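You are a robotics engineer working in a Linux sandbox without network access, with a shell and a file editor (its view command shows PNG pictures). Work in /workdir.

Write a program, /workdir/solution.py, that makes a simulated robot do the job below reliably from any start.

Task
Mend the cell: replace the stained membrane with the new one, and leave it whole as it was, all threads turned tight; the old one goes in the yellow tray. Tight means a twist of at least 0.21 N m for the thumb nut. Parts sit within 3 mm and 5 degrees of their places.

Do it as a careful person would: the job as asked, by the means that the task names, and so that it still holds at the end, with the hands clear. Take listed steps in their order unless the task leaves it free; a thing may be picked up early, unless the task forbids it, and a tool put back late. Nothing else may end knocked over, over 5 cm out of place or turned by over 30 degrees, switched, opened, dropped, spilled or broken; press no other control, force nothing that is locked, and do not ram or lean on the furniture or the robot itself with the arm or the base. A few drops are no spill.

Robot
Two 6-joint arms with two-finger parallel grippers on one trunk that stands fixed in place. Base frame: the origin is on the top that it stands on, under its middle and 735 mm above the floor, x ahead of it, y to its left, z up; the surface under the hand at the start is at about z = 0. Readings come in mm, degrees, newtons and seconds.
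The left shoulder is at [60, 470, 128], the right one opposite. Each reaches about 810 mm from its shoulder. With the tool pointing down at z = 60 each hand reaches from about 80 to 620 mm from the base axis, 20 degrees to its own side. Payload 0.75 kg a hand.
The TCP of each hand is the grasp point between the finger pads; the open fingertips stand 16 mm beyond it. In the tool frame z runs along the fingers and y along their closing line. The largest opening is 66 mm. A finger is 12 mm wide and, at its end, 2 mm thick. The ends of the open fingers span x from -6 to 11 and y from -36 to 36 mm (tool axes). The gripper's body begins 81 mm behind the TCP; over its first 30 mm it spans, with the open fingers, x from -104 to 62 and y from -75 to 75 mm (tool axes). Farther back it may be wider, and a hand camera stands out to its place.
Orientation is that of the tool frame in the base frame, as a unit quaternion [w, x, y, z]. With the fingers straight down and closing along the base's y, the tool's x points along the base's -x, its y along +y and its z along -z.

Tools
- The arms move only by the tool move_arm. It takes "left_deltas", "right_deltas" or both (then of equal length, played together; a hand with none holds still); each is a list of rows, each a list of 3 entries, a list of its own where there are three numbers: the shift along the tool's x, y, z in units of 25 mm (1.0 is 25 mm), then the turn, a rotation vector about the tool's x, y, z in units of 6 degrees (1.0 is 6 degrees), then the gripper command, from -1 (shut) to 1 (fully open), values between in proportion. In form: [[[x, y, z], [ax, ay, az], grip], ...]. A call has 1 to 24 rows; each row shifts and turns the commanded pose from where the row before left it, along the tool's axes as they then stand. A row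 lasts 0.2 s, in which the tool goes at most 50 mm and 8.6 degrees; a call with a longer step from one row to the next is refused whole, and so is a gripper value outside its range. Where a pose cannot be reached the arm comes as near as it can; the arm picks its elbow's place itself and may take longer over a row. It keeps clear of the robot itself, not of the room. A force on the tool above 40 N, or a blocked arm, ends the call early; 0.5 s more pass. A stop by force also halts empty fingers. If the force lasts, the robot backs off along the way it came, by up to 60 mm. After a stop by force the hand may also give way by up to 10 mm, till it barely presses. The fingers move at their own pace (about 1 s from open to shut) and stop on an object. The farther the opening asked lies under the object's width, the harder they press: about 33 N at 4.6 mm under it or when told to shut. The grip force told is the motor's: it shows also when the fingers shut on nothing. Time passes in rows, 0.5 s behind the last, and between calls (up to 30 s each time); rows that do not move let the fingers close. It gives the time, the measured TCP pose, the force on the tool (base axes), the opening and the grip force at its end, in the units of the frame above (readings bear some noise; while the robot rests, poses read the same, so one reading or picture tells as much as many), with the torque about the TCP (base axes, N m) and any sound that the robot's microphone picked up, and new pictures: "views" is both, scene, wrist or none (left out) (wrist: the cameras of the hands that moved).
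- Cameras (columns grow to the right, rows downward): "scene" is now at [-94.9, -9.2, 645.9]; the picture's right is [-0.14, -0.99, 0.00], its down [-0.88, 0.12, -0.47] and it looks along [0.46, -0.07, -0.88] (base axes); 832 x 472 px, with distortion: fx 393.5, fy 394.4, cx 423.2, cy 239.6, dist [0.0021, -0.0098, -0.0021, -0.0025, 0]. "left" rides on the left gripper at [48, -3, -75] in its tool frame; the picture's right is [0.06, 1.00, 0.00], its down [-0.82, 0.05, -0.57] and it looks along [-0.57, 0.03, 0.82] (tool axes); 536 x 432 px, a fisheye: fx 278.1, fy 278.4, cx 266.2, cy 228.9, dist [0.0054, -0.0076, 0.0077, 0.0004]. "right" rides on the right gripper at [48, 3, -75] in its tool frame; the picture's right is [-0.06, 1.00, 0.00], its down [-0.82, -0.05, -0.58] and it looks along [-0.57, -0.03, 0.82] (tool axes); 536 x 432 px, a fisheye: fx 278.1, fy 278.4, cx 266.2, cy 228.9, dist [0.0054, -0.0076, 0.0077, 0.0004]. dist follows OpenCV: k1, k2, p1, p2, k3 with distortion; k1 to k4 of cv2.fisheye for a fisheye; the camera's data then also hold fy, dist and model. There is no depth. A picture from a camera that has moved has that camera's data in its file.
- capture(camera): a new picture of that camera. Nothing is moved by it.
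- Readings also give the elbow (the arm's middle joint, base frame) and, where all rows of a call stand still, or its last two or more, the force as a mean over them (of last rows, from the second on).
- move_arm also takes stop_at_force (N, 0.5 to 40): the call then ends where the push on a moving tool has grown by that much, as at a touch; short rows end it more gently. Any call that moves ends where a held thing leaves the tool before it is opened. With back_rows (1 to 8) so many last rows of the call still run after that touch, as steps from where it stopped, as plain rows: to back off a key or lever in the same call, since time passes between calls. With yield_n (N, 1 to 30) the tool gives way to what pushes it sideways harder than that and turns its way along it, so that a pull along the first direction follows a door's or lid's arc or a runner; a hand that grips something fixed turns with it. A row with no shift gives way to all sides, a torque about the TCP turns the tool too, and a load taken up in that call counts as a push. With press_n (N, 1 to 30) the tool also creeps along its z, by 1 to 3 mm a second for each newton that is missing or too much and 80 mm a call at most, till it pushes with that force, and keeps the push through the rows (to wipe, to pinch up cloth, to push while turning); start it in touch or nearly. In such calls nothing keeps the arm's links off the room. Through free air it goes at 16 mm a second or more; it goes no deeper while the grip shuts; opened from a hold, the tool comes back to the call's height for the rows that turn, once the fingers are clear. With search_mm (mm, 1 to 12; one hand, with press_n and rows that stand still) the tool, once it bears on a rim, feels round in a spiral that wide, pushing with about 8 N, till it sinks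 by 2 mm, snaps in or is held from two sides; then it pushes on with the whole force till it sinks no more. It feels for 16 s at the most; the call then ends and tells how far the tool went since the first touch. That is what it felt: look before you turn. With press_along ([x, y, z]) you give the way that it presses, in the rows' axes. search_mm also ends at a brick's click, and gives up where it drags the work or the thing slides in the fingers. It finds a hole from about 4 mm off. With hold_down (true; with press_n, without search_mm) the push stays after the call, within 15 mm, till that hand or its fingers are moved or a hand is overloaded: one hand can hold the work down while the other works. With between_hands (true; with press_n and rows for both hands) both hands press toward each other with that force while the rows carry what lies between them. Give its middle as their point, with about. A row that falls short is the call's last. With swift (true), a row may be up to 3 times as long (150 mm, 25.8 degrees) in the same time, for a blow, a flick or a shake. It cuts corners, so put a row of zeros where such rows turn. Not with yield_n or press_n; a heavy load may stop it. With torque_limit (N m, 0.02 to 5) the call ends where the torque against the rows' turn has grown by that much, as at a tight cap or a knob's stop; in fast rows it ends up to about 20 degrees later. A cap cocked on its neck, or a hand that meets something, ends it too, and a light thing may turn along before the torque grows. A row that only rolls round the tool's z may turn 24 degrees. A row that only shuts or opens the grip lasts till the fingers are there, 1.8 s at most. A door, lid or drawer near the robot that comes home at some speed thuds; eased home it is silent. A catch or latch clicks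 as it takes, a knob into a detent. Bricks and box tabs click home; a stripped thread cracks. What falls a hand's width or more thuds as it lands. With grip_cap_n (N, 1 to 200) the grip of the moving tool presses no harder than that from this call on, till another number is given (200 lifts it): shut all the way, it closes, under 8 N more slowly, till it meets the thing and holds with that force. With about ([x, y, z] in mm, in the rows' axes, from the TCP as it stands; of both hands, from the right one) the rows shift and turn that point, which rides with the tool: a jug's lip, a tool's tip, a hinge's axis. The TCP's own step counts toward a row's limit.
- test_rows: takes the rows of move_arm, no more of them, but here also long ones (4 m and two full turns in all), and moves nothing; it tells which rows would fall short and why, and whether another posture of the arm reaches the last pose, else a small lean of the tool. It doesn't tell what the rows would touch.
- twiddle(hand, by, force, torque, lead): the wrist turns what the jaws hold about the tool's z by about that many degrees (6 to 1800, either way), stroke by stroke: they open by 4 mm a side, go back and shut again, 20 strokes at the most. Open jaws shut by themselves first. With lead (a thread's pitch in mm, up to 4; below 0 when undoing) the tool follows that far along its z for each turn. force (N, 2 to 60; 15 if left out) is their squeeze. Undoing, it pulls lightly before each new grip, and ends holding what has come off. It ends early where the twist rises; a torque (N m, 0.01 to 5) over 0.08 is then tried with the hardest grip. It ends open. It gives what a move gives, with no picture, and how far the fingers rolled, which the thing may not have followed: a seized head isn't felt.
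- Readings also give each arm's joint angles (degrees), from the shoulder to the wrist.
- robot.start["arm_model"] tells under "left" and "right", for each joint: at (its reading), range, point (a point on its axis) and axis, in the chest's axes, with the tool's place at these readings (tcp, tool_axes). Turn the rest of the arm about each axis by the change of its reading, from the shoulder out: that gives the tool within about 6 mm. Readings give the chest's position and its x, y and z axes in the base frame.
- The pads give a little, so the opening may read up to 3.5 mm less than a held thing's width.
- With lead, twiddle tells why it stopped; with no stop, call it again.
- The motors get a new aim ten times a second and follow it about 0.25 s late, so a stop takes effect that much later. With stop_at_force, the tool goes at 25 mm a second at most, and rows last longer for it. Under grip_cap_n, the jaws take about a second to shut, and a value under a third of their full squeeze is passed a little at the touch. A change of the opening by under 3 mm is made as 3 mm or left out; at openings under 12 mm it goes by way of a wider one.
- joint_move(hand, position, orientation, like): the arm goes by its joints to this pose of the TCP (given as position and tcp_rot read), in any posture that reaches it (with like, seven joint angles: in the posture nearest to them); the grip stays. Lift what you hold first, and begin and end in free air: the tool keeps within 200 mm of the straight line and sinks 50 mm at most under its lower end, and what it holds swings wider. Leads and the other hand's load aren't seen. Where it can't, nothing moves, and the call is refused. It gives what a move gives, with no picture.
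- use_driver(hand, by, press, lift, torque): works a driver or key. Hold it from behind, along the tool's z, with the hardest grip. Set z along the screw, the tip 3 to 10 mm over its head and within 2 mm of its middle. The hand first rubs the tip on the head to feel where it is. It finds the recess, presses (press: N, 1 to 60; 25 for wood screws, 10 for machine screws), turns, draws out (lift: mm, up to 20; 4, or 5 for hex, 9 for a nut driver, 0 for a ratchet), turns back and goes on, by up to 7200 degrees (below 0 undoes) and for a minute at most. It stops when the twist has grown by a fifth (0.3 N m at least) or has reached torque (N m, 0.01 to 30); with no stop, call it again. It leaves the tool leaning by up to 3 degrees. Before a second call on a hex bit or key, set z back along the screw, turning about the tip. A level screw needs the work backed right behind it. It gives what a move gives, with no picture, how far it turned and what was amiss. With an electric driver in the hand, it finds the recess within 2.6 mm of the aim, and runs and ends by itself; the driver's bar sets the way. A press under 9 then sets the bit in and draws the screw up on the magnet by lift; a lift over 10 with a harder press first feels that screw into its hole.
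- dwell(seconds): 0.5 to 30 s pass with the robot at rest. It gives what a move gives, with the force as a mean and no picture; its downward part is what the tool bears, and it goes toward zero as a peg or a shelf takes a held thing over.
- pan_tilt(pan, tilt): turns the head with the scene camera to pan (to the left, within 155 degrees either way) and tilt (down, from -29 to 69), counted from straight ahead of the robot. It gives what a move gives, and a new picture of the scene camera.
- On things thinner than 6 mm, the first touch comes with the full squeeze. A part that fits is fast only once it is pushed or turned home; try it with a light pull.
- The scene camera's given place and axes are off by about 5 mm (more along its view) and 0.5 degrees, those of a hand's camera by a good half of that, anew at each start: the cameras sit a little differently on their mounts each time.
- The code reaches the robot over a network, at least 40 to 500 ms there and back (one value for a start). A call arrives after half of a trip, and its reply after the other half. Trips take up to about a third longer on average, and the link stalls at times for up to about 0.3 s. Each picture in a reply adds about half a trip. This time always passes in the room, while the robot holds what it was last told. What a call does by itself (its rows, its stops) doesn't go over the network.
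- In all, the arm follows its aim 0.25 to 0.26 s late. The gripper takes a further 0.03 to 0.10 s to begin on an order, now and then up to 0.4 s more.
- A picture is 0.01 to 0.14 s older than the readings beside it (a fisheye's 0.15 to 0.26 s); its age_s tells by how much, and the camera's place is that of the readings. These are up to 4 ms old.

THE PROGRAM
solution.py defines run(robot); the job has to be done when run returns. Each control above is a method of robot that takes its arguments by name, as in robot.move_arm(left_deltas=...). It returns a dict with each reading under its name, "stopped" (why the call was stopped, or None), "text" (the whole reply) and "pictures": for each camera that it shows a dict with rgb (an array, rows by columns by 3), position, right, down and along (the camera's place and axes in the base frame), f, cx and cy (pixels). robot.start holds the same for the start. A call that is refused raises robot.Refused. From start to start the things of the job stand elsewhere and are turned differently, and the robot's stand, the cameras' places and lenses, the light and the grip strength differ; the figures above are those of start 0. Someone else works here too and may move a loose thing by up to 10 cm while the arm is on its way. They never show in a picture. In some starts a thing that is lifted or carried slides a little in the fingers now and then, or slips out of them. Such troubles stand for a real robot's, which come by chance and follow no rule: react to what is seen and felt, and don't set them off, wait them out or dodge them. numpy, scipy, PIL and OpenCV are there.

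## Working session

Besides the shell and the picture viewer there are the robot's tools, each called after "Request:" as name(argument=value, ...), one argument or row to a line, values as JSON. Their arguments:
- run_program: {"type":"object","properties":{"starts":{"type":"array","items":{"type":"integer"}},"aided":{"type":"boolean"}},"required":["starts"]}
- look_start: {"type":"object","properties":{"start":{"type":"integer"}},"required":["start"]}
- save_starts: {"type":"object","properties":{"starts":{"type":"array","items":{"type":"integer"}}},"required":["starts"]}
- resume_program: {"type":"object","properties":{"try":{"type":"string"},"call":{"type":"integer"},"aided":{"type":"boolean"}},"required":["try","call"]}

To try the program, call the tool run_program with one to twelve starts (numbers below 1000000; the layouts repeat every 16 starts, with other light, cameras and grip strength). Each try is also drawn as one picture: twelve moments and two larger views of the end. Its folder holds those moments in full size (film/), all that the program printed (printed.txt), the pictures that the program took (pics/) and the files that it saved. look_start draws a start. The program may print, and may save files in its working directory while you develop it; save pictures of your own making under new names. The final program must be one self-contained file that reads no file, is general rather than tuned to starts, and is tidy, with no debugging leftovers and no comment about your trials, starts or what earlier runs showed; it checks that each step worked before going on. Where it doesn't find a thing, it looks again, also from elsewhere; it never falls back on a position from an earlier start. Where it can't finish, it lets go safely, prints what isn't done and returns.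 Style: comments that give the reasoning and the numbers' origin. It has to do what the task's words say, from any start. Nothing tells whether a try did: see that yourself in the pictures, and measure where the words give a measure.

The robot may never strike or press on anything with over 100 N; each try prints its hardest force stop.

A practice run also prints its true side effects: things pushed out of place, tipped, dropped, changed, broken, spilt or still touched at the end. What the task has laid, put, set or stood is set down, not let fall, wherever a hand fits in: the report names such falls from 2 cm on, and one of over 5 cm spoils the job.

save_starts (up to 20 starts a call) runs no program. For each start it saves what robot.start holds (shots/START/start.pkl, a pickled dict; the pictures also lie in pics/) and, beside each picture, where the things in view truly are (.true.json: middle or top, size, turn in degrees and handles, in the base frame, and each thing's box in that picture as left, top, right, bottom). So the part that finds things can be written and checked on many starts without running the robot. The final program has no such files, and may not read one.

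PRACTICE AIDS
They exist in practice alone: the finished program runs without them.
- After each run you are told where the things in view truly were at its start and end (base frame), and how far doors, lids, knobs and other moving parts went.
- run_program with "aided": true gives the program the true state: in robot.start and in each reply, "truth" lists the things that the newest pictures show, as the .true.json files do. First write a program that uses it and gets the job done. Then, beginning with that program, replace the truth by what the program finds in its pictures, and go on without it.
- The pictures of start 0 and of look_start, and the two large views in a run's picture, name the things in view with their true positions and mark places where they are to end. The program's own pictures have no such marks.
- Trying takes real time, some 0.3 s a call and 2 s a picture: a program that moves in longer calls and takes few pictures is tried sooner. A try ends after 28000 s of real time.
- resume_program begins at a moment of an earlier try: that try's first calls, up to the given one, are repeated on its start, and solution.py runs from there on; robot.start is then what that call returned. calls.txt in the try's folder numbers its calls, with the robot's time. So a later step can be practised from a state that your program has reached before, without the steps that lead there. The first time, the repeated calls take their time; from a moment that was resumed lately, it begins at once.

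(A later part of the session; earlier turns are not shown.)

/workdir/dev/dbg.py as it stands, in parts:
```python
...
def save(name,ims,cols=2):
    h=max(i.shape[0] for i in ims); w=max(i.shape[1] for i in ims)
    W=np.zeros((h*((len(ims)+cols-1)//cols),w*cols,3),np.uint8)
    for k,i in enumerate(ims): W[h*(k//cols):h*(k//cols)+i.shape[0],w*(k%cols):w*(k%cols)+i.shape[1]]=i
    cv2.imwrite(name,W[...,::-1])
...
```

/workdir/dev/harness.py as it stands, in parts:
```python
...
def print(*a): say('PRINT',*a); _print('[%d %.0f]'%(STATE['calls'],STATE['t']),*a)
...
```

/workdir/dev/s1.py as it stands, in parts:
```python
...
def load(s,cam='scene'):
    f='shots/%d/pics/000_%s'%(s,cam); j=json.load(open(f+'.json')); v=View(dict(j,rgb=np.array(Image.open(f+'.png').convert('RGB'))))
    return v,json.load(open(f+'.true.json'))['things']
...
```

Request:
run_program(
  starts=[1000,1001,1002,1003,1004,1005,1006,1007,1008,1009,1010,1011],
  aided=false,
)

```text
start 1000: the program ran to its end; ended at 1525 s after 633 calls; force stops 0; side effects: none; picture: runs/037_start1000/film.png
truly, at the start (base frame, mm): new membrane middle [185.0, 268.0, 21.0], turned -68.0 degrees; seal frame middle [310.0, 35.0, 51.0], turned -90.0 degrees; feed spacer middle [310.0, 35.0, 57.0], turned -90.0 degrees; cover block middle [310.0, 35.0, 69.0], turned -90.0 degrees; clamp plate middle [310.0, 35.0, 81.0], turned -90.0 degrees; thumb nut middle [310.0, 87.0, 93.0], turned -90.0 degrees; thumb nut middle [310.0, -17.0, 93.0], turned -90.0 degrees; stained membrane middle [310.0, 35.0, 45.0], turned -90.0 degrees; yellow tray inside top [230.0, -200.0, 4.0], turned -90.0 degrees; cell leaflet middle [504.0, 35.0, 133.0], turned -90.0 degrees; tray middle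 [230.0, -200.0, 14.0], turned -90.0 degrees; membrane rest middle [185.0, 268.0, 9.0], turned -68.0 degrees; model leaflet middle [620.0, -291.0, 133.0], turned 0.0 degrees; box leaflet middle [620.0, 361.0, 133.0], turned -180.0 degrees; oxygen stem middle [318.0, -500.0, 53.0], turned 90.0 degrees; oxygen stem middle [382.0, -500.0, 53.0], turned 90.0 degrees
truly, at the end (base frame, mm): new membrane middle [310.0, 35.0, 45.0], turned -90.0 degrees; seal frame middle [310.0, 35.0, 51.0], turned -90.0 degrees; feed spacer middle [310.0, 35.0, 57.0], turned -90.0 degrees; cover block middle [309.0, 35.0, 69.0], turned -90.0 degrees; clamp plate middle [309.0, 35.0, 81.0], turned -90.0 degrees; thumb nut middle [310.0, 87.0, 93.0], turned -177.0 degrees; thumb nut middle [310.0, -17.0, 93.0], turned -111.0 degrees; stained membrane middle [227.0, -197.0, 7.0], turned -90.0 degrees; yellow tray inside top [226.0, -198.0, 4.0], turned -90.0 degrees; oxygen stem middle [255.0, -500.0, 53.0], turned 90.0 degrees; membrane rest middle [185.0, 268.0, 9.0], turned -68.0 degrees; oxygen stem middle [318.0, -500.0, 53.0], turned 90.0 degrees; tray middle [226.0, -198.0, 14.0], turned -90.0 degrees; oxygen stem middle [382.0, -500.0, 53.0], turned 90.0 degrees; spacer tube middle [252.0, -580.0, 44.0], turned 0.0 degrees; spacer tube middle [301.0, -580.0, 44.0], turned 0.0 degrees
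truly, parts that move: brown sample box right front ear turns from 90 (shut) to 0 (open) degrees: -0 at the start, -0 to -0 on the way, -0 at the end; brown sample box inner wall turns from 90 (shut) to 0 (open) degrees: 0 at the start, 0 to 0 on the way, 0 at the end
Trouble while trying to lay the stained membrane in the tray: the stained membrane has been moved.
The cell is mended.

start 1001: the program ran to its end; ended at 1518 s after 611 calls; force stops 0; side effects: none; picture: runs/037_start1001/film.png
truly, at the start (base frame, mm): new membrane middle [305.0, 329.0, 21.0], turned -112.0 degrees; seal frame middle [310.0, 35.0, 51.0], turned -90.0 degrees; feed spacer middle [310.0, 35.0, 57.0], turned -90.0 degrees; cover block middle [310.0, 35.0, 69.0], turned -90.0 degrees; clamp plate middle [310.0, 35.0, 81.0], turned -90.0 degrees; thumb nut middle [310.0, 87.0, 93.0], turned -90.0 degrees; thumb nut middle [310.0, -17.0, 93.0], turned -90.0 degrees; stained membrane middle [310.0, 35.0, 45.0], turned -90.0 degrees; yellow tray inside top [197.0, 75.0, 4.0], turned -94.0 degrees; membrane rest middle [305.0, 329.0, 9.0], turned -112.0 degrees; cell leaflet middle [504.0, 35.0, 133.0], turned -90.0 degrees; tray middle [197.0, 75.0, 14.0], turned -94.0 degrees; box leaflet middle [620.0, 362.0, 133.0], turned -180.0 degrees; brown sample box right front ear middle [456.0, 515.0, 2.0], turned to -0.0 degrees (shut 90.0, open 0.0); desiccant pot middle [300.0, 570.0, 10.0], turned 175.0 degrees; brown sample box right side middle [558.0, 515.0, 2.0], turned to -0.0 degrees (shut 90.0, open 0.0)
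truly, at the end (base frame, mm): new membrane middle [309.0, 34.0, 45.0], turned -90.0 degrees; seal frame middle [310.0, 34.0, 51.0], turned -90.0 degrees; feed spacer middle [309.0, 36.0, 57.0], turned -90.0 degrees; cover block middle [309.0, 36.0, 69.0], turned -90.0 degrees; clamp plate middle [309.0, 36.0, 81.0], turned -90.0 degrees; thumb nut middle [310.0, 87.0, 93.0], turned -175.0 degrees; thumb nut middle [310.0, -17.0, 93.0], turned 51.0 degrees; stained membrane middle [196.0, 68.0, 7.0], turned -94.0 degrees; yellow tray inside top [194.0, 75.0, 4.0], turned -94.0 degrees; oxygen stem middle [255.0, -500.0, 53.0], turned 90.0 degrees; oxygen stem middle [319.0, -500.0, 53.0], turned 90.0 degrees; membrane rest middle [305.0, 329.0, 9.0], turned -112.0 degrees; oxygen stem middle [382.0, -500.0, 53.0], turned 90.0 degrees; spacer tube middle [252.0, -580.0, 44.0], turned 0.0 degrees; spacer tube middle [301.0, -580.0, 44.0], turned 0.0 degrees; oxygen stem middle [445.0, -500.0, 53.0], turned 90.0 degrees
truly, parts that move: brown sample box right front ear turns from 90 (shut) to 0 (open) degrees: -0 at the start, -0 to -0 on the way, -0 at the end; brown sample box right side turns from 90 (shut) to 0 (open) degrees: -0 at the start, -0 to -0 on the way, -0 at the end; brown sample box inner wall turns from 90 (shut) to 0 (open) degrees: 0 at the start, 0 to 0 on the way, 0 at the end
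The cell is mended.

start 1002: the program ran to its end; ended at 1412 s after 615 calls; force stops 0; side effects: none; picture: runs/037_start1002/film.png
truly, at the start (base frame, mm): new membrane middle [117.0, 100.0, 21.0], turned -81.0 degrees; seal frame middle [310.0, -65.0, 51.0], turned -90.0 degrees; feed spacer middle [310.0, -65.0, 57.0], turned -90.0 degrees; cover block middle [310.0, -65.0, 69.0], turned -90.0 degrees; clamp plate middle [310.0, -65.0, 81.0], turned -90.0 degrees; thumb nut middle [310.0, -13.0, 93.0], turned -90.0 degrees; thumb nut middle [310.0, -117.0, 93.0], turned -90.0 degrees; stained membrane middle [310.0, -65.0, 45.0], turned -90.0 degrees; yellow tray inside top [230.0, -300.0, 4.0], turned -90.0 degrees; tray middle [230.0, -300.0, 14.0], turned -90.0 degrees; cell leaflet middle [504.0, -65.0, 133.0], turned -90.0 degrees; membrane rest middle [117.0, 100.0, 9.0], turned -81.0 degrees; oxygen stem middle [319.0, -600.0, 53.0], turned 90.0 degrees; oxygen stem middle [255.0, -600.0, 53.0], turned 90.0 degrees; model leaflet middle [620.0, -391.0, 133.0], turned 0.0 degrees; oxygen stem middle [382.0, -600.0, 53.0], turned 90.0 degrees
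truly, at the end (base frame, mm): new membrane middle [310.0, -65.0, 45.0], turned -90.0 degrees; seal frame middle [309.0, -65.0, 51.0], turned -90.0 degrees; feed spacer middle [309.0, -65.0, 57.0], turned -90.0 degrees; cover block middle [310.0, -65.0, 69.0], turned -90.0 degrees; clamp plate middle [310.0, -65.0, 81.0], turned -90.0 degrees; thumb nut middle [310.0, -13.0, 93.0], turned -167.0 degrees; thumb nut middle [310.0, -117.0, 93.0], turned -89.0 degrees; stained membrane middle [233.0, -302.0, 7.0], turned -90.0 degrees; yellow tray inside top [227.0, -299.0, 4.0], turned -90.0 degrees; tray middle [227.0, -299.0, 14.0], turned -90.0 degrees; desiccant pot middle [300.0, 470.0, 10.0], turned 175.0 degrees; oxygen stem middle [255.0, -600.0, 53.0], turned 90.0 degrees; oxygen stem middle [319.0, -600.0, 53.0], turned 90.0 degrees; membrane rest middle [117.0, 100.0, 9.0], turned -81.0 degrees; powder tin middle [300.0, 590.0, 10.0], turned -170.0 degrees; brown sample box right front ear middle [456.0, 415.0, 2.0], turned to -0.0 degrees (shut 90.0, open 0.0)
truly, parts that move: brown sample box right front ear turns from 90 (shut) to 0 (open) degrees: -0 at the start, -0 to -0 on the way, -0 at the end; brown sample box inner wall turns from 90 (shut) to 0 (open) degrees: 0 at the start, 0 to 0 on the way, 0 at the end; brown sample box wall top turns from 90 (shut) to 0 (open) degrees: -0 at the start, -0 to -0 on the way, -0 at the end
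The cell is mended.

start 1003: the program ran to its end; ended at 1559 s after 594 calls; force stops 0; side effects: none; picture: runs/037_start1003/film.png
truly, at the start (base frame, mm): new membrane middle [136.0, 170.0, 21.0], turned -124.0 degrees; seal frame middle [260.0, 35.0, 51.0], turned -90.0 degrees; feed spacer middle [260.0, 35.0, 57.0], turned -90.0 degrees; cover block middle [260.0, 35.0, 69.0], turned -90.0 degrees; clamp plate middle [260.0, 35.0, 81.0], turned -90.0 degrees; thumb nut middle [260.0, 87.0, 93.0], turned -90.0 degrees; thumb nut middle [260.0, -17.0, 93.0], turned -90.0 degrees; stained membrane middle [260.0, 35.0, 45.0], turned -90.0 degrees; yellow tray inside top [180.0, -200.0, 4.0], turned -90.0 degrees; cell leaflet middle [465.0, 37.0, 133.0], turned -89.0 degrees; tray middle [180.0, -200.0, 14.0], turned -90.0 degrees; membrane rest middle [136.0, 170.0, 9.0], turned -124.0 degrees; model leaflet middle [570.0, -291.0, 133.0], turned 0.0 degrees; box leaflet middle [570.0, 362.0, 133.0], turned -180.0 degrees; oxygen stem middle [332.0, -500.0, 53.0], turned 90.0 degrees; oxygen stem middle [269.0, -500.0, 53.0], turned 90.0 degrees
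truly, at the end (base frame, mm): new membrane middle [259.0, 36.0, 45.0], turned -90.0 degrees; seal frame middle [260.0, 34.0, 51.0], turned -90.0 degrees; feed spacer middle [259.0, 36.0, 57.0], turned -90.0 degrees; cover block middle [259.0, 35.0, 69.0], turned -90.0 degrees; clamp plate middle [259.0, 35.0, 81.0], turned -90.0 degrees; thumb nut middle [260.0, 87.0, 93.0], turned -173.0 degrees; thumb nut middle [260.0, -17.0, 93.0], turned -117.0 degrees; stained membrane middle [185.0, -202.0, 7.0], turned -89.0 degrees; yellow tray inside top [181.0, -199.0, 4.0], turned -90.0 degrees; oxygen stem middle [205.0, -500.0, 53.0], turned 90.0 degrees; oxygen stem middle [269.0, -500.0, 53.0], turned 90.0 degrees; oxygen stem middle [332.0, -500.0, 53.0], turned 90.0 degrees; tray middle [181.0, -199.0, 14.0], turned -90.0 degrees; membrane rest middle [136.0, 170.0, 9.0], turned -124.0 degrees; oxygen stem middle [395.0, -500.0, 53.0], turned 90.0 degrees; spacer tube middle [202.0, -580.0, 44.0], turned 0.0 degrees
truly, parts that move: brown sample box right front ear turns from 90 (shut) to 0 (open) degrees: -0 at the start, -0 to -0 on the way, -0 at the end; brown sample box inner wall turns from 90 (shut) to 0 (open) degrees: 0 at the start, 0 to 0 on the way, 0 at the end
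The cell is mended.

start 1004: the program ran to its end; ended at 1452 s after 616 calls; force stops 0; side effects: none; picture: runs/037_start1004/film.png
truly, at the start (base frame, mm): new membrane middle [113.0, 222.0, 21.0], turned -122.0 degrees; seal frame middle [310.0, 85.0, 51.0], turned -90.0 degrees; feed spacer middle [310.0, 85.0, 57.0], turned -90.0 degrees; cover block middle [310.0, 85.0, 69.0], turned -90.0 degrees; clamp plate middle [310.0, 85.0, 81.0], turned -90.0 degrees; thumb nut middle [310.0, 137.0, 93.0], turned -90.0 degrees; thumb nut middle [310.0, 33.0, 93.0], turned -90.0 degrees; stained membrane middle [310.0, 85.0, 45.0], turned -90.0 degrees; yellow tray inside top [230.0, -150.0, 4.0], turned -90.0 degrees; tray middle [230.0, -150.0, 14.0], turned -90.0 degrees; cell leaflet middle [529.0, 86.0, 133.0], turned -90.0 degrees; box leaflet middle [620.0, 411.0, 133.0], turned -180.0 degrees; membrane rest middle [113.0, 222.0, 9.0], turned -122.0 degrees; brown sample box right front ear middle [456.0, 564.0, 2.0], turned to -0.0 degrees (shut 90.0, open 0.0); model leaflet middle [620.0, -241.0, 133.0], turned 0.0 degrees; brown sample box right side middle [558.0, 564.0, 2.0], turned to -0.0 degrees (shut 90.0, open 0.0)
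truly, at the end (base frame, mm): new membrane middle [310.0, 85.0, 45.0], turned -90.0 degrees; seal frame middle [309.0, 86.0, 51.0], turned -90.0 degrees; feed spacer middle [310.0, 85.0, 57.0], turned -90.0 degrees; cover block middle [310.0, 85.0, 69.0], turned -90.0 degrees; clamp plate middle [310.0, 85.0, 81.0], turned -90.0 degrees; thumb nut middle [310.0, 137.0, 93.0], turned 173.0 degrees; thumb nut middle [310.0, 33.0, 93.0], turned 172.0 degrees; stained membrane middle [250.0, -147.0, 7.0], turned -94.0 degrees; yellow tray inside top [235.0, -150.0, 4.0], turned -90.0 degrees; oxygen stem middle [255.0, -450.0, 53.0], turned 90.0 degrees; oxygen stem middle [318.0, -450.0, 53.0], turned 90.0 degrees; oxygen stem middle [382.0, -450.0, 53.0], turned 90.0 degrees; membrane rest middle [113.0, 222.0, 9.0], turned -122.0 degrees; spacer tube middle [252.0, -530.0, 44.0], turned 0.0 degrees; spacer tube middle [301.0, -530.0, 44.0], turned 0.0 degrees; tray middle [235.0, -150.0, 14.0], turned -90.0 degrees
truly, parts that move: brown sample box right front ear turns from 90 (shut) to 0 (open) degrees: -0 at the start, -0 to -0 on the way, -0 at the end; brown sample box right side turns from 90 (shut) to 0 (open) degrees: -0 at the start, -0 to -0 on the way, -0 at the end
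The cell is mended.

start 1005: the program ran to its end; ended at 1607 s after 632 calls; force stops 2, the hardest at 41 N; side effects: mc scrap was pushed out of place; picture: runs/037_start1005/film.png
truly, at the start (base frame, mm): new membrane middle [295.0, 264.0, 21.0], turned -80.0 degrees; seal frame middle [310.0, -15.0, 51.0], turned -90.0 degrees; feed spacer middle [310.0, -15.0, 57.0], turned -90.0 degrees; cover block middle [310.0, -15.0, 69.0], turned -90.0 degrees; clamp plate middle [310.0, -15.0, 81.0], turned -90.0 degrees; thumb nut middle [310.0, 37.0, 93.0], turned -90.0 degrees; thumb nut middle [310.0, -67.0, 93.0], turned -90.0 degrees; stained membrane middle [310.0, -15.0, 45.0], turned -90.0 degrees; yellow tray inside top [230.0, -250.0, 4.0], turned -90.0 degrees; cell leaflet middle [504.0, -15.0, 133.0], turned -90.0 degrees; tray middle [230.0, -250.0, 14.0], turned -90.0 degrees; membrane rest middle [295.0, 264.0, 9.0], turned -80.0 degrees; box leaflet middle [620.0, 311.0, 133.0], turned -180.0 degrees; model leaflet middle [620.0, -341.0, 133.0], turned 0.0 degrees; oxygen stem middle [318.0, -550.0, 53.0], turned 90.0 degrees; brown sample box right front ear middle [456.0, 464.0, 2.0], turned to -0.0 degrees (shut 90.0, open 0.0)
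truly, at the end (base frame, mm): new membrane middle [310.0, -15.0, 45.0], turned -90.0 degrees; seal frame middle [310.0, -15.0, 51.0], turned -90.0 degrees; feed spacer middle [310.0, -16.0, 57.0], turned -90.0 degrees; cover block middle [310.0, -16.0, 69.0], turned -90.0 degrees; clamp plate middle [310.0, -16.0, 81.0], turned -90.0 degrees; thumb nut middle [310.0, 37.0, 93.0], turned 149.0 degrees; thumb nut middle [310.0, -67.0, 93.0], turned -72.0 degrees; stained membrane middle [246.0, -297.0, 7.0], turned -72.0 degrees; yellow tray inside top [247.0, -304.0, 4.0], turned -71.0 degrees; tray middle [247.0, -304.0, 14.0], turned -71.0 degrees; membrane rest middle [295.0, 264.0, 9.0], turned -80.0 degrees; oxygen stem middle [255.0, -550.0, 53.0], turned 90.0 degrees; oxygen stem middle [318.0, -550.0, 53.0], turned 90.0 degrees; desiccant pot middle [300.0, 520.0, 10.0], turned 175.0 degrees; oxygen stem middle [382.0, -550.0, 53.0], turned 90.0 degrees; spacer tube middle [252.0, -630.0, 44.0], turned 0.0 degrees
truly, parts that move: brown sample box right front ear turns from 90 (shut) to 0 (open) degrees: -0 at the start, -0 to -0 on the way, -0 at the end; brown sample box inner wall turns from 90 (shut) to 0 (open) degrees: 0 at the start, 0 to 0 on the way, 0 at the end
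Trouble while trying to screw on the second thumb nut: the second thumb nut is not where it was.
Trouble while trying to screw on the second thumb nut: stopped in row 3 (right hand): the force on the tool passed its limit at 40 N (the readings are from after the stop); the commanded pose is now the measured one.
Trouble while trying to screw on the second thumb nut: stopped in row 2 (right hand): the force on the tool passed its limit at 41 N (the readings are from after the stop); the commanded pose is now the measured one.
The cell is mended.

start 1006: the program ran to its end; ended at 1529 s after 654 calls; force stops 0; side effects: none; picture: runs/037_start1006/film.png
truly, at the start (base frame, mm): new membrane middle [237.0, 323.0, 21.0], turned -117.0 degrees; seal frame middle [310.0, 35.0, 51.0], turned -90.0 degrees; feed spacer middle [310.0, 35.0, 57.0], turned -90.0 degrees; cover block middle [310.0, 35.0, 69.0], turned -90.0 degrees; clamp plate middle [310.0, 35.0, 81.0], turned -90.0 degrees; thumb nut middle [310.0, 87.0, 93.0], turned -90.0 degrees; thumb nut middle [310.0, -17.0, 93.0], turned -90.0 degrees; stained membrane middle [310.0, 35.0, 45.0], turned -90.0 degrees; yellow tray inside top [230.0, -200.0, 4.0], turned -90.0 degrees; cell leaflet middle [491.0, 37.0, 133.0], turned -91.0 degrees; tray middle [230.0, -200.0, 14.0], turned -90.0 degrees; membrane rest middle [237.0, 323.0, 9.0], turned -117.0 degrees; model leaflet middle [620.0, -291.0, 133.0], turned 0.0 degrees; box leaflet middle [620.0, 362.0, 133.0], turned -180.0 degrees; oxygen stem middle [319.0, -500.0, 53.0], turned 90.0 degrees; oxygen stem middle [382.0, -500.0, 53.0], turned 90.0 degrees
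truly, at the end (base frame, mm): new membrane middle [309.0, 36.0, 45.0], turned -90.0 degrees; seal frame middle [311.0, 34.0, 51.0], turned -90.0 degrees; feed spacer middle [311.0, 35.0, 57.0], turned -90.0 degrees; cover block middle [310.0, 35.0, 69.0], turned -90.0 degrees; clamp plate middle [309.0, 36.0, 81.0], turned -90.0 degrees; thumb nut middle [310.0, 87.0, 93.0], turned 78.0 degrees; thumb nut middle [310.0, -17.0, 93.0], turned 96.0 degrees; stained membrane middle [228.0, -193.0, 7.0], turned -91.0 degrees; yellow tray inside top [230.0, -200.0, 4.0], turned -90.0 degrees; oxygen stem middle [255.0, -500.0, 53.0], turned 90.0 degrees; membrane rest middle [237.0, 323.0, 9.0], turned -117.0 degrees; oxygen stem middle [319.0, -500.0, 53.0], turned 90.0 degrees; tray middle [230.0, -200.0, 14.0], turned -90.0 degrees; oxygen stem middle [382.0, -500.0, 53.0], turned 90.0 degrees; spacer tube middle [252.0, -580.0, 44.0], turned 0.0 degrees; spacer tube middle [301.0, -580.0, 44.0], turned 0.0 degrees
truly, parts that move: brown sample box right front ear turns from 90 (shut) to 0 (open) degrees: -0 at the start, -0 to -0 on the way, -0 at the end; brown sample box inner wall turns from 90 (shut) to 0 (open) degrees: 0 at the start, 0 to 0 on the way, 0 at the end
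Trouble while trying to screw on the first thumb nut: the first thumb nut has been moved.
The cell is mended.

start 1007: the program ran to its end; ended at 1410 s after 607 calls; force stops 0; side effects: none; picture: runs/037_start1007/film.png
truly, at the start (base frame, mm): new membrane middle [109.0, 206.0, 21.0], turned -75.0 degrees; seal frame middle [310.0, 85.0, 51.0], turned -90.0 degrees; feed spacer middle [310.0, 85.0, 57.0], turned -90.0 degrees; cover block middle [310.0, 85.0, 69.0], turned -90.0 degrees; clamp plate middle [310.0, 85.0, 81.0], turned -90.0 degrees; thumb nut middle [310.0, 137.0, 93.0], turned -90.0 degrees; thumb nut middle [310.0, 33.0, 93.0], turned -90.0 degrees; stained membrane middle [310.0, 85.0, 45.0], turned -90.0 degrees; yellow tray inside top [230.0, -150.0, 4.0], turned -90.0 degrees; tray middle [230.0, -150.0, 14.0], turned -90.0 degrees; cell leaflet middle [490.0, 88.0, 133.0], turned -91.0 degrees; box leaflet middle [620.0, 412.0, 133.0], turned -180.0 degrees; brown sample box right front ear middle [456.0, 565.0, 2.0], turned to -0.0 degrees (shut 90.0, open 0.0); membrane rest middle [109.0, 206.0, 9.0], turned -75.0 degrees; brown sample box right side middle [558.0, 565.0, 2.0], turned to -0.0 degrees (shut 90.0, open 0.0); desiccant pot middle [300.0, 620.0, 10.0], turned 175.0 degrees
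truly, at the end (base frame, mm): new membrane middle [310.0, 86.0, 45.0], turned -90.0 degrees; seal frame middle [309.0, 84.0, 51.0], turned -90.0 degrees; feed spacer middle [309.0, 85.0, 57.0], turned -90.0 degrees; cover block middle [310.0, 85.0, 69.0], turned -90.0 degrees; clamp plate middle [309.0, 86.0, 81.0], turned -90.0 degrees; thumb nut middle [310.0, 137.0, 93.0], turned 174.0 degrees; thumb nut middle [310.0, 33.0, 93.0], turned -176.0 degrees; stained membrane middle [235.0, -141.0, 7.0], turned -86.0 degrees; yellow tray inside top [230.0, -150.0, 4.0], turned -90.0 degrees; oxygen stem middle [255.0, -450.0, 53.0], turned 90.0 degrees; oxygen stem middle [319.0, -450.0, 53.0], turned 90.0 degrees; oxygen stem middle [382.0, -450.0, 53.0], turned 90.0 degrees; spacer tube middle [252.0, -530.0, 44.0], turned 0.0 degrees; membrane rest middle [109.0, 206.0, 9.0], turned -75.0 degrees; tray middle [230.0, -150.0, 14.0], turned -90.0 degrees; spacer tube middle [301.0, -530.0, 44.0], turned 0.0 degrees
truly, parts that move: brown sample box right front ear turns from 90 (shut) to 0 (open) degrees: -0 at the start, -0 to -0 on the way, -0 at the end; brown sample box right side turns from 90 (shut) to 0 (open) degrees: -0 at the start, -0 to -0 on the way, -0 at the end
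The cell is mended.

start 1008: the program ran to its end; ended at 1397 s after 614 calls; force stops 0; side effects: none; picture: runs/037_start1008/film.png
truly, at the start (base frame, mm): new membrane middle [153.0, 152.0, 21.0], turned -56.0 degrees; seal frame middle [310.0, -65.0, 51.0], turned -90.0 degrees; feed spacer middle [310.0, -65.0, 57.0], turned -90.0 degrees; cover block middle [310.0, -65.0, 69.0], turned -90.0 degrees; clamp plate middle [310.0, -65.0, 81.0], turned -90.0 degrees; thumb nut middle [310.0, -13.0, 93.0], turned -90.0 degrees; thumb nut middle [310.0, -117.0, 93.0], turned -90.0 degrees; stained membrane middle [310.0, -65.0, 45.0], turned -90.0 degrees; yellow tray inside top [230.0, -300.0, 4.0], turned -90.0 degrees; cell leaflet middle [488.0, -63.0, 133.0], turned -89.0 degrees; tray middle [230.0, -300.0, 14.0], turned -90.0 degrees; model leaflet middle [620.0, -391.0, 133.0], turned 0.0 degrees; membrane rest middle [153.0, 152.0, 9.0], turned -56.0 degrees; oxygen stem middle [382.0, -600.0, 53.0], turned 90.0 degrees; oxygen stem middle [445.0, -600.0, 53.0], turned 90.0 degrees; oxygen stem middle [318.0, -600.0, 53.0], turned 90.0 degrees
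truly, at the end (base frame, mm): new membrane middle [310.0, -66.0, 45.0], turned -90.0 degrees; seal frame middle [309.0, -66.0, 51.0], turned -90.0 degrees; feed spacer middle [311.0, -65.0, 57.0], turned -90.0 degrees; cover block middle [310.0, -66.0, 69.0], turned -90.0 degrees; clamp plate middle [310.0, -66.0, 81.0], turned -90.0 degrees; thumb nut middle [310.0, -13.0, 93.0], turned -118.0 degrees; thumb nut middle [310.0, -117.0, 93.0], turned -110.0 degrees; stained membrane middle [227.0, -297.0, 7.0], turned -91.0 degrees; yellow tray inside top [230.0, -300.0, 4.0], turned -90.0 degrees; tray middle [230.0, -300.0, 14.0], turned -90.0 degrees; desiccant pot middle [300.0, 470.0, 10.0], turned 175.0 degrees; membrane rest middle [153.0, 152.0, 9.0], turned -56.0 degrees; oxygen stem middle [255.0, -600.0, 53.0], turned 90.0 degrees; oxygen stem middle [318.0, -600.0, 53.0], turned 90.0 degrees; oxygen stem middle [382.0, -600.0, 53.0], turned 90.0 degrees; powder tin middle [300.0, 590.0, 10.0], turned -170.0 degrees
truly, parts that move: brown sample box right front ear turns from 90 (shut) to 0 (open) degrees: -0 at the start, -0 to -0 on the way, -0 at the end; brown sample box inner wall turns from 90 (shut) to 0 (open) degrees: 0 at the start, 0 to 0 on the way, 0 at the end
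The cell is mended.

start 1009: the program ran to its end; ended at 1504 s after 584 calls; force stops 0; side effects: none; picture: runs/037_start1009/film.png
truly, at the start (base frame, mm): new membrane middle [93.0, 150.0, 21.0], turned -86.0 degrees; seal frame middle [260.0, 35.0, 51.0], turned -90.0 degrees; feed spacer middle [260.0, 35.0, 57.0], turned -90.0 degrees; cover block middle [260.0, 35.0, 69.0], turned -90.0 degrees; clamp plate middle [260.0, 35.0, 81.0], turned -90.0 degrees; thumb nut middle [260.0, 87.0, 93.0], turned -90.0 degrees; thumb nut middle [260.0, -17.0, 93.0], turned -90.0 degrees; stained membrane middle [260.0, 35.0, 45.0], turned -90.0 degrees; yellow tray inside top [180.0, -200.0, 4.0], turned -90.0 degrees; cell leaflet middle [454.0, 35.0, 133.0], turned -90.0 degrees; tray middle [180.0, -200.0, 14.0], turned -90.0 degrees; membrane rest middle [93.0, 150.0, 9.0], turned -86.0 degrees; model leaflet middle [570.0, -291.0, 133.0], turned 0.0 degrees; box leaflet middle [570.0, 362.0, 133.0], turned -180.0 degrees; oxygen stem middle [332.0, -500.0, 53.0], turned 90.0 degrees; oxygen stem middle [269.0, -500.0, 53.0], turned 90.0 degrees
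truly, at the end (base frame, mm): new membrane middle [260.0, 34.0, 45.0], turned -90.0 degrees; seal frame middle [259.0, 35.0, 51.0], turned -90.0 degrees; feed spacer middle [260.0, 34.0, 57.0], turned -90.0 degrees; cover block middle [259.0, 36.0, 69.0], turned -90.0 degrees; clamp plate middle [259.0, 36.0, 81.0], turned -90.0 degrees; thumb nut middle [260.0, 87.0, 93.0], turned -176.0 degrees; thumb nut middle [260.0, -17.0, 93.0], turned -124.0 degrees; stained membrane middle [177.0, -195.0, 7.0], turned -90.0 degrees; yellow tray inside top [175.0, -199.0, 4.0], turned -90.0 degrees; oxygen stem middle [205.0, -500.0, 53.0], turned 90.0 degrees; oxygen stem middle [269.0, -500.0, 53.0], turned 90.0 degrees; oxygen stem middle [332.0, -500.0, 53.0], turned 90.0 degrees; tray middle [175.0, -199.0, 14.0], turned -90.0 degrees; oxygen stem middle [395.0, -500.0, 53.0], turned 90.0 degrees; spacer tube middle [202.0, -580.0, 44.0], turned 0.0 degrees; spacer tube middle [251.0, -580.0, 44.0], turned 0.0 degrees
truly, parts that move: brown sample box right front ear turns from 90 (shut) to 0 (open) degrees: -0 at the start, -0 to -0 on the way, -0 at the end; brown sample box inner wall turns from 90 (shut) to 0 (open) degrees: 0 at the start, 0 to 0 on the way, 0 at the end
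The cell is mended.

start 1010: the program ran to its end; ended at 1411 s after 580 calls; force stops 0; side effects: none; picture: runs/037_start1010/film.png
truly, at the start (base frame, mm): new membrane middle [132.0, 50.0, 21.0], turned -59.0 degrees; seal frame middle [310.0, -65.0, 51.0], turned -90.0 degrees; feed spacer middle [310.0, -65.0, 57.0], turned -90.0 degrees; cover block middle [310.0, -65.0, 69.0], turned -90.0 degrees; clamp plate middle [310.0, -65.0, 81.0], turned -90.0 degrees; thumb nut middle [310.0, -13.0, 93.0], turned -90.0 degrees; thumb nut middle [310.0, -117.0, 93.0], turned -90.0 degrees; stained membrane middle [310.0, -65.0, 45.0], turned -90.0 degrees; yellow tray inside top [230.0, -300.0, 4.0], turned -90.0 degrees; cell leaflet middle [506.0, -63.0, 133.0], turned -91.0 degrees; membrane rest middle [132.0, 50.0, 9.0], turned -59.0 degrees; tray middle [230.0, -300.0, 14.0], turned -90.0 degrees; box leaflet middle [620.0, 261.0, 133.0], turned -180.0 degrees; oxygen stem middle [255.0, -600.0, 53.0], turned 90.0 degrees
truly, at the end (base frame, mm): new membrane middle [310.0, -66.0, 45.0], turned -90.0 degrees; seal frame middle [309.0, -66.0, 51.0], turned -90.0 degrees; feed spacer middle [309.0, -66.0, 57.0], turned -90.0 degrees; cover block middle [310.0, -65.0, 69.0], turned -90.0 degrees; clamp plate middle [310.0, -66.0, 81.0], turned -90.0 degrees; thumb nut middle [310.0, -13.0, 93.0], turned 90.0 degrees; thumb nut middle [310.0, -117.0, 93.0], turned -116.0 degrees; stained membrane middle [231.0, -294.0, 7.0], turned -90.0 degrees; yellow tray inside top [230.0, -300.0, 4.0], turned -90.0 degrees; tray middle [230.0, -300.0, 14.0], turned -90.0 degrees; desiccant pot middle [300.0, 470.0, 10.0], turned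 175.0 degrees; oxygen stem middle [255.0, -600.0, 53.0], turned 90.0 degrees; oxygen stem middle [318.0, -600.0, 53.0], turned 90.0 degrees; brown sample box right front ear middle [456.0, 414.0, 2.0], turned to -0.0 degrees (shut 90.0, open 0.0); oxygen stem middle [382.0, -600.0, 53.0], turned 90.0 degrees; powder tin middle [300.0, 590.0, 10.0], turned -170.0 degrees
truly, parts that move: brown sample box right front ear turns from 90 (shut) to 0 (open) degrees: -0 at the start, -0 to -0 on the way, -0 at the end; brown sample box inner wall turns from 90 (shut) to 0 (open) degrees: 0 at the start, 0 to 0 on the way, 0 at the end
The cell is mended.

start 1011: the simulator could not run this start; take another
```

View /workdir/runs/037_start1005/film.png

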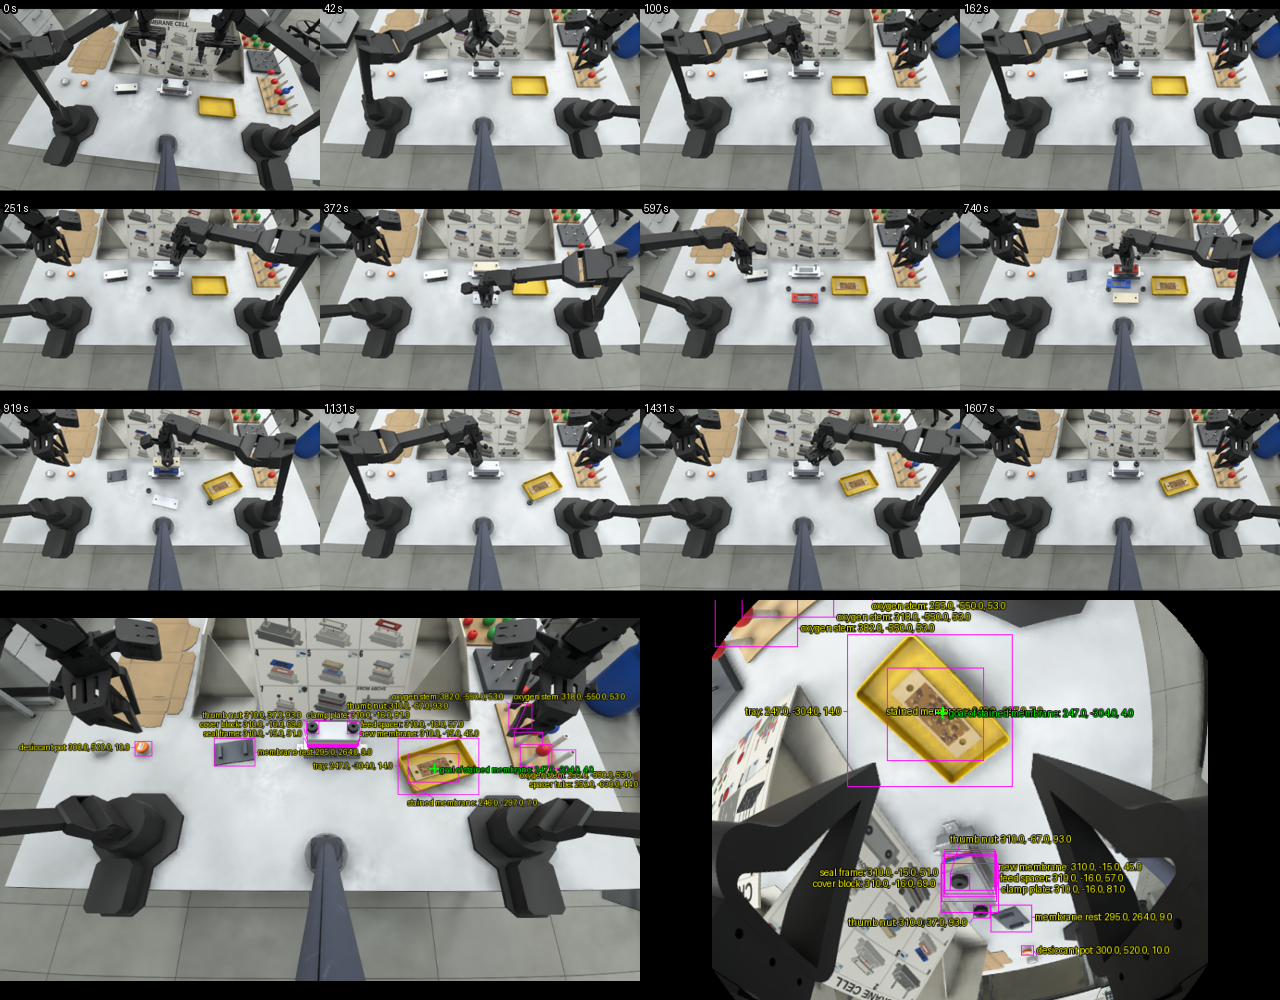

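```bash
cd /workdir; cp solution.py dev/solution_037.py; cp -r src src_037; ls runs/037_start1005 runs/037_start1005/film; ls runs/037_start1005/pics | tail -60; cat runs/037_start1005/printed.txt; head -5 runs/037_start1005/calls.txt | cut -c1-300; grep -n -i "stop" runs/037_start1005/calls.txt | cut -c1-250 | tail
```

```text
runs/037_start1005:
calls.txt
film
film.png
pics
printed.txt
solution.py

runs/037_start1005/film:
00_0s.png
01_42s.png
02_100s.png
03_162s.png
04_251s.png
05_372s.png
06_597s.png
07_740s.png
08_919s.png
09_1131s.png
10_1431s.png
11_1607s.png
457_right.json
457_right.png
459_right.json
459_right.png
466_right.json
466_right.png
468_right.json
468_right.png
472_right.json
472_right.png
487_right.json
487_right.png
490_left.json
490_left.png
492_left.json
492_left.png
494_left.json
494_left.png
501_left.json
501_left.png
503_left.json
503_left.png
552_right.json
552_right.png
556_right.json
556_right.png
558_right.json
558_right.png
561_right.json
561_right.png
563_right.json
563_right.png
565_right.json
565_right.png
567_right.json
567_right.png
572_right.json
572_right.png
574_right.json
574_right.png
576_right.json
576_right.png
581_right.json
581_right.png
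583_right.json
583_right.png
585_right.json
585_right.png
592_right.json
592_right.png
594_right.json
594_right.png
639_left.json
639_left.png
667_right.json
667_right.png
688_scene.json
688_scene.png
690_right.json
690_right.png
Trouble while trying to screw on the second thumb nut: the second thumb nut is not where it was.
Trouble while trying to screw on the second thumb nut: stopped in row 3 (right hand): the force on the tool passed its limit at 40 N (the readings are from after the stop); the commanded pose is now the measured one.
Trouble while trying to screw on the second thumb nut: stopped in row 2 (right hand): the force on the tool passed its limit at 41 N (the readings are from after the stop); the commanded pose is now the measured one.
The cell is mended.
1 3.4 s move_arm
2 6.7 s move_arm
3 8.0 s pan_tilt
4 13.6 s pan_tilt
5 18.4 s pan_tilt
```

```bash
cd /workdir/runs/037_start1005; awk '$2>690 && $2<930' calls.txt | tr '\n' ';' | cut -c1-4000; echo; ls pics | grep png | tr '\n' ' '; python3 - <<'EOF'
from PIL import Image
ims=[Image.open('film/%s'%n) for n in ('06_597s.png','07_740s.png','08_919s.png','09_1131s.png')]
print(ims[0].size)
w,h=ims[0].size
W=Image.new('RGB',(2*w,2*h))
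for i,im in enumerate(ims): W.paste(im,((i%2)*w,(i//2)*h))
W.save('/workdir/pics/m1005.png')
EOF
```

```text
302 690.1 s capture;303 692.5 s move_arm;304 692.7 s capture;305 694.9 s move_arm;306 698.0 s move_arm;307 701.2 s move_arm;308 702.9 s move_arm;309 705.1 s move_arm;310 705.3 s capture;311 709.4 s move_arm;312 709.6 s capture;313 713.8 s move_arm;314 717.0 s move_arm;315 720.1 s move_arm;316 720.4 s capture;317 724.4 s move_arm;318 727.6 s move_arm;319 730.8 s move_arm;320 734.0 s move_arm;321 737.2 s move_arm;322 739.8 s move_arm;323 742.9 s move_arm;324 746.1 s move_arm;325 747.0 s move_arm;326 748.4 s move_arm;327 751.3 s move_arm;328 751.5 s capture;329 755.5 s move_arm;330 755.8 s capture;331 766.5 s move_arm;332 769.7 s move_arm;333 775.2 s move_arm;334 780.8 s move_arm;335 785.3 s move_arm;336 787.2 s move_arm;337 789.9 s move_arm;338 790.1 s capture;339 795.7 s move_arm;340 795.9 s capture;341 798.1 s move_arm;342 798.4 s capture;343 800.6 s move_arm;344 803.8 s move_arm;345 806.9 s move_arm;346 808.5 s move_arm;347 810.6 s move_arm;348 810.8 s capture;349 815.5 s move_arm;350 815.7 s capture;351 819.8 s move_arm;352 823.0 s move_arm;353 826.1 s move_arm;354 826.4 s capture;355 830.6 s move_arm;356 833.8 s move_arm;357 836.9 s move_arm;358 840.1 s move_arm;359 843.2 s move_arm;360 846.4 s move_arm;361 848.6 s move_arm;362 851.8 s move_arm;363 855.0 s move_arm;364 855.9 s move_arm;365 857.2 s move_arm;366 860.0 s move_arm;367 860.2 s capture;368 864.0 s move_arm;369 864.3 s capture;370 871.8 s move_arm;371 872.0 s capture;372 874.4 s move_arm;373 874.6 s capture;374 876.8 s move_arm;375 880.0 s move_arm;376 883.1 s move_arm;377 886.3 s move_arm;378 888.3 s move_arm;379 890.4 s move_arm;380 890.7 s capture;381 894.9 s move_arm;382 895.1 s capture;383 899.2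 s move_arm;384 902.4 s move_arm;385 905.6 s move_arm;386 905.8 s capture;387 909.9 s move_arm;388 913.0 s move_arm;389 916.2 s move_arm;390 919.4 s move_arm;391 922.5 s move_arm;392 925.7 s move_arm;393 928.8 s move_arm;

000_left.png 000_right.png 000_scene.png 004_scene.png 005_scene.png 006_scene.png 007_scene.png 009_left.png 010_left.png 013_left.png 016_left.png 019_left.png 021_left.png 025_right.png 026_right.png 029_right.png 032_right.png 035_right.png 037_right.png 041_left.png 099_left.png 100_scene.png 102_left.png 112_left.png 115_right.png 169_right.png 170_scene.png 172_right.png 182_right.png 184_right.png 186_right.png 192_right.png 193_scene.png 195_right.png 205_right.png 207_right.png 209_right.png 216_right.png 218_right.png 220_right.png 229_right.png 231_right.png 233_right.png 239_right.png 241_right.png 243_right.png 252_right.png 254_right.png 256_right.png 263_right.png 265_right.png 267_right.png 277_right.png 279_right.png 281_right.png 290_right.png 292_scene.png 294_right.png 302_right.png 305_left.png 308_left.png 310_left.png 316_left.png 318_left.png 320_left.png 340_left.png 343_right.png 345_right.png 347_right.png 354_right.png 356_right.png 360_right.png 373_right.png 375_right.png 384_right.png 386_right.png 388_right.png 394_right.png 396_right.png 401_right.png 414_right.png 416_right.png 419_right.png 421_right.png 428_right.png 430_right.png 434_right.png 453_right.png 455_right.png 457_right.png 459_right.png 466_right.png 468_right.png 472_right.png 487_right.png 490_left.png 492_left.png 494_left.png 501_left.png 503_left.png 552_right.png 556_right.png 558_right.png 561_right.png 563_right.png 565_right.png 567_right.png 572_right.png 574_right.png 576_right.png 581_right.png 583_right.png 585_right.png 592_right.png 594_right.png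 639_left.png 667_right.png 688_scene.png 690_right.png (640, 400)
```

View /workdir/pics/m1005.png

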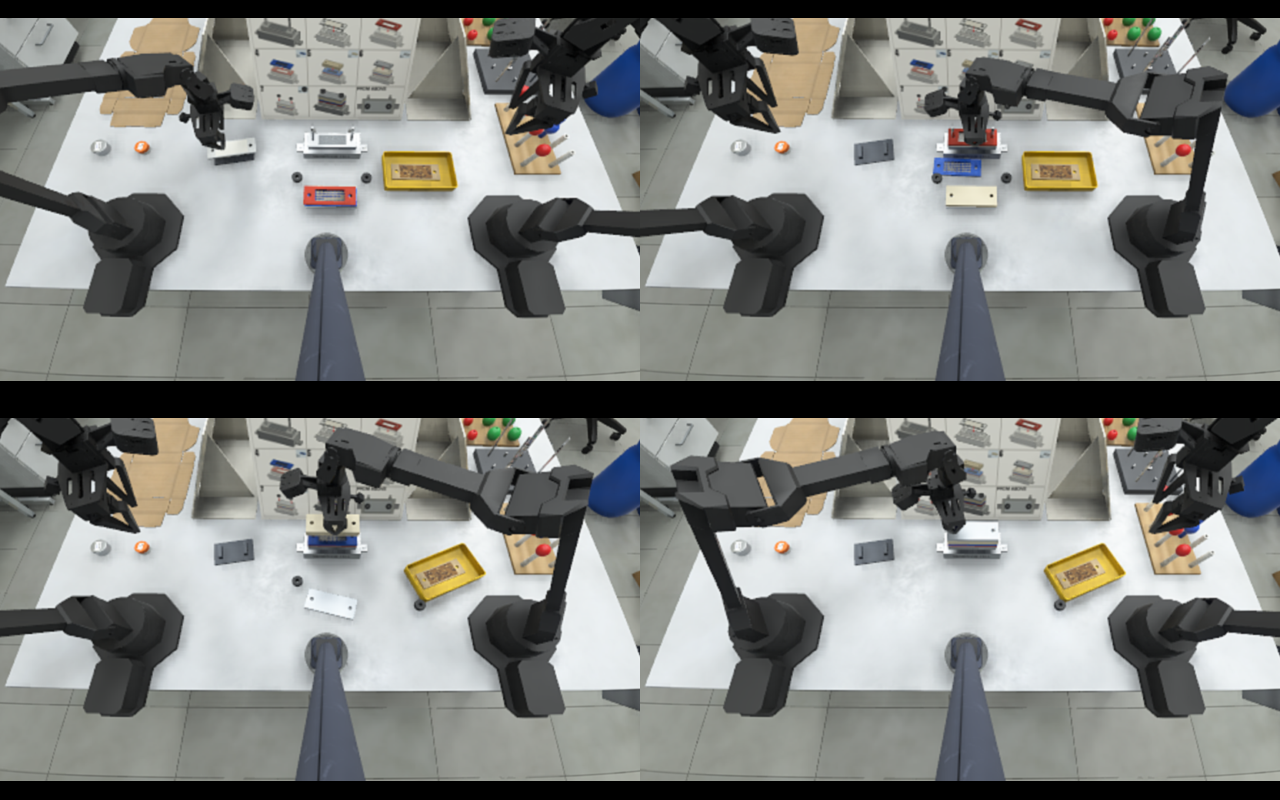

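```bash
cd /workdir/runs/037_start1005; for n in 347 354 356 360 373 375 384 386 388 394; do python3 -c "
import json;d=json.load(open('pics/${n}_right.json'));print($n,{k:d[k] for k in d if k in('position','time_s','age_s')})"; done; python3 - <<'EOF'
from PIL import Image
ims=[Image.open('pics/%s_right.png'%n) for n in (345,373,375,384,386,388)]
w,h=ims[0].size
W=Image.new('RGB',(3*w,2*h))
for i,im in enumerate(ims): W.paste(im,((i%3)*w,(i//3)*h))
W.save('/workdir/pics/m1005b.png')
EOF
```

```text
347 {'position': [146.8, -58.7, 136.8], 'age_s': 0.238}
354 {'position': [148.4, -56.7, 158.9], 'age_s': 0.238}
356 {'position': [307.9, -64.0, 207.8], 'age_s': 0.236}
360 {'position': [307.0, -64.3, 191.6], 'age_s': 0.237}
373 {'position': [308.3, -65.1, 208.2], 'age_s': 0.221}
375 {'position': [149.9, -62.5, 202.3], 'age_s': 0.216}
384 {'position': [106.9, -213.7, 204.2], 'age_s': 0.212}
386 {'position': [113.7, -206.8, 141.0], 'age_s': 0.211}
388 {'position': [113.7, -207.3, 111.7], 'age_s': 0.227}
394 {'position': [111.6, -206.8, 129.1], 'age_s': 0.213}
```

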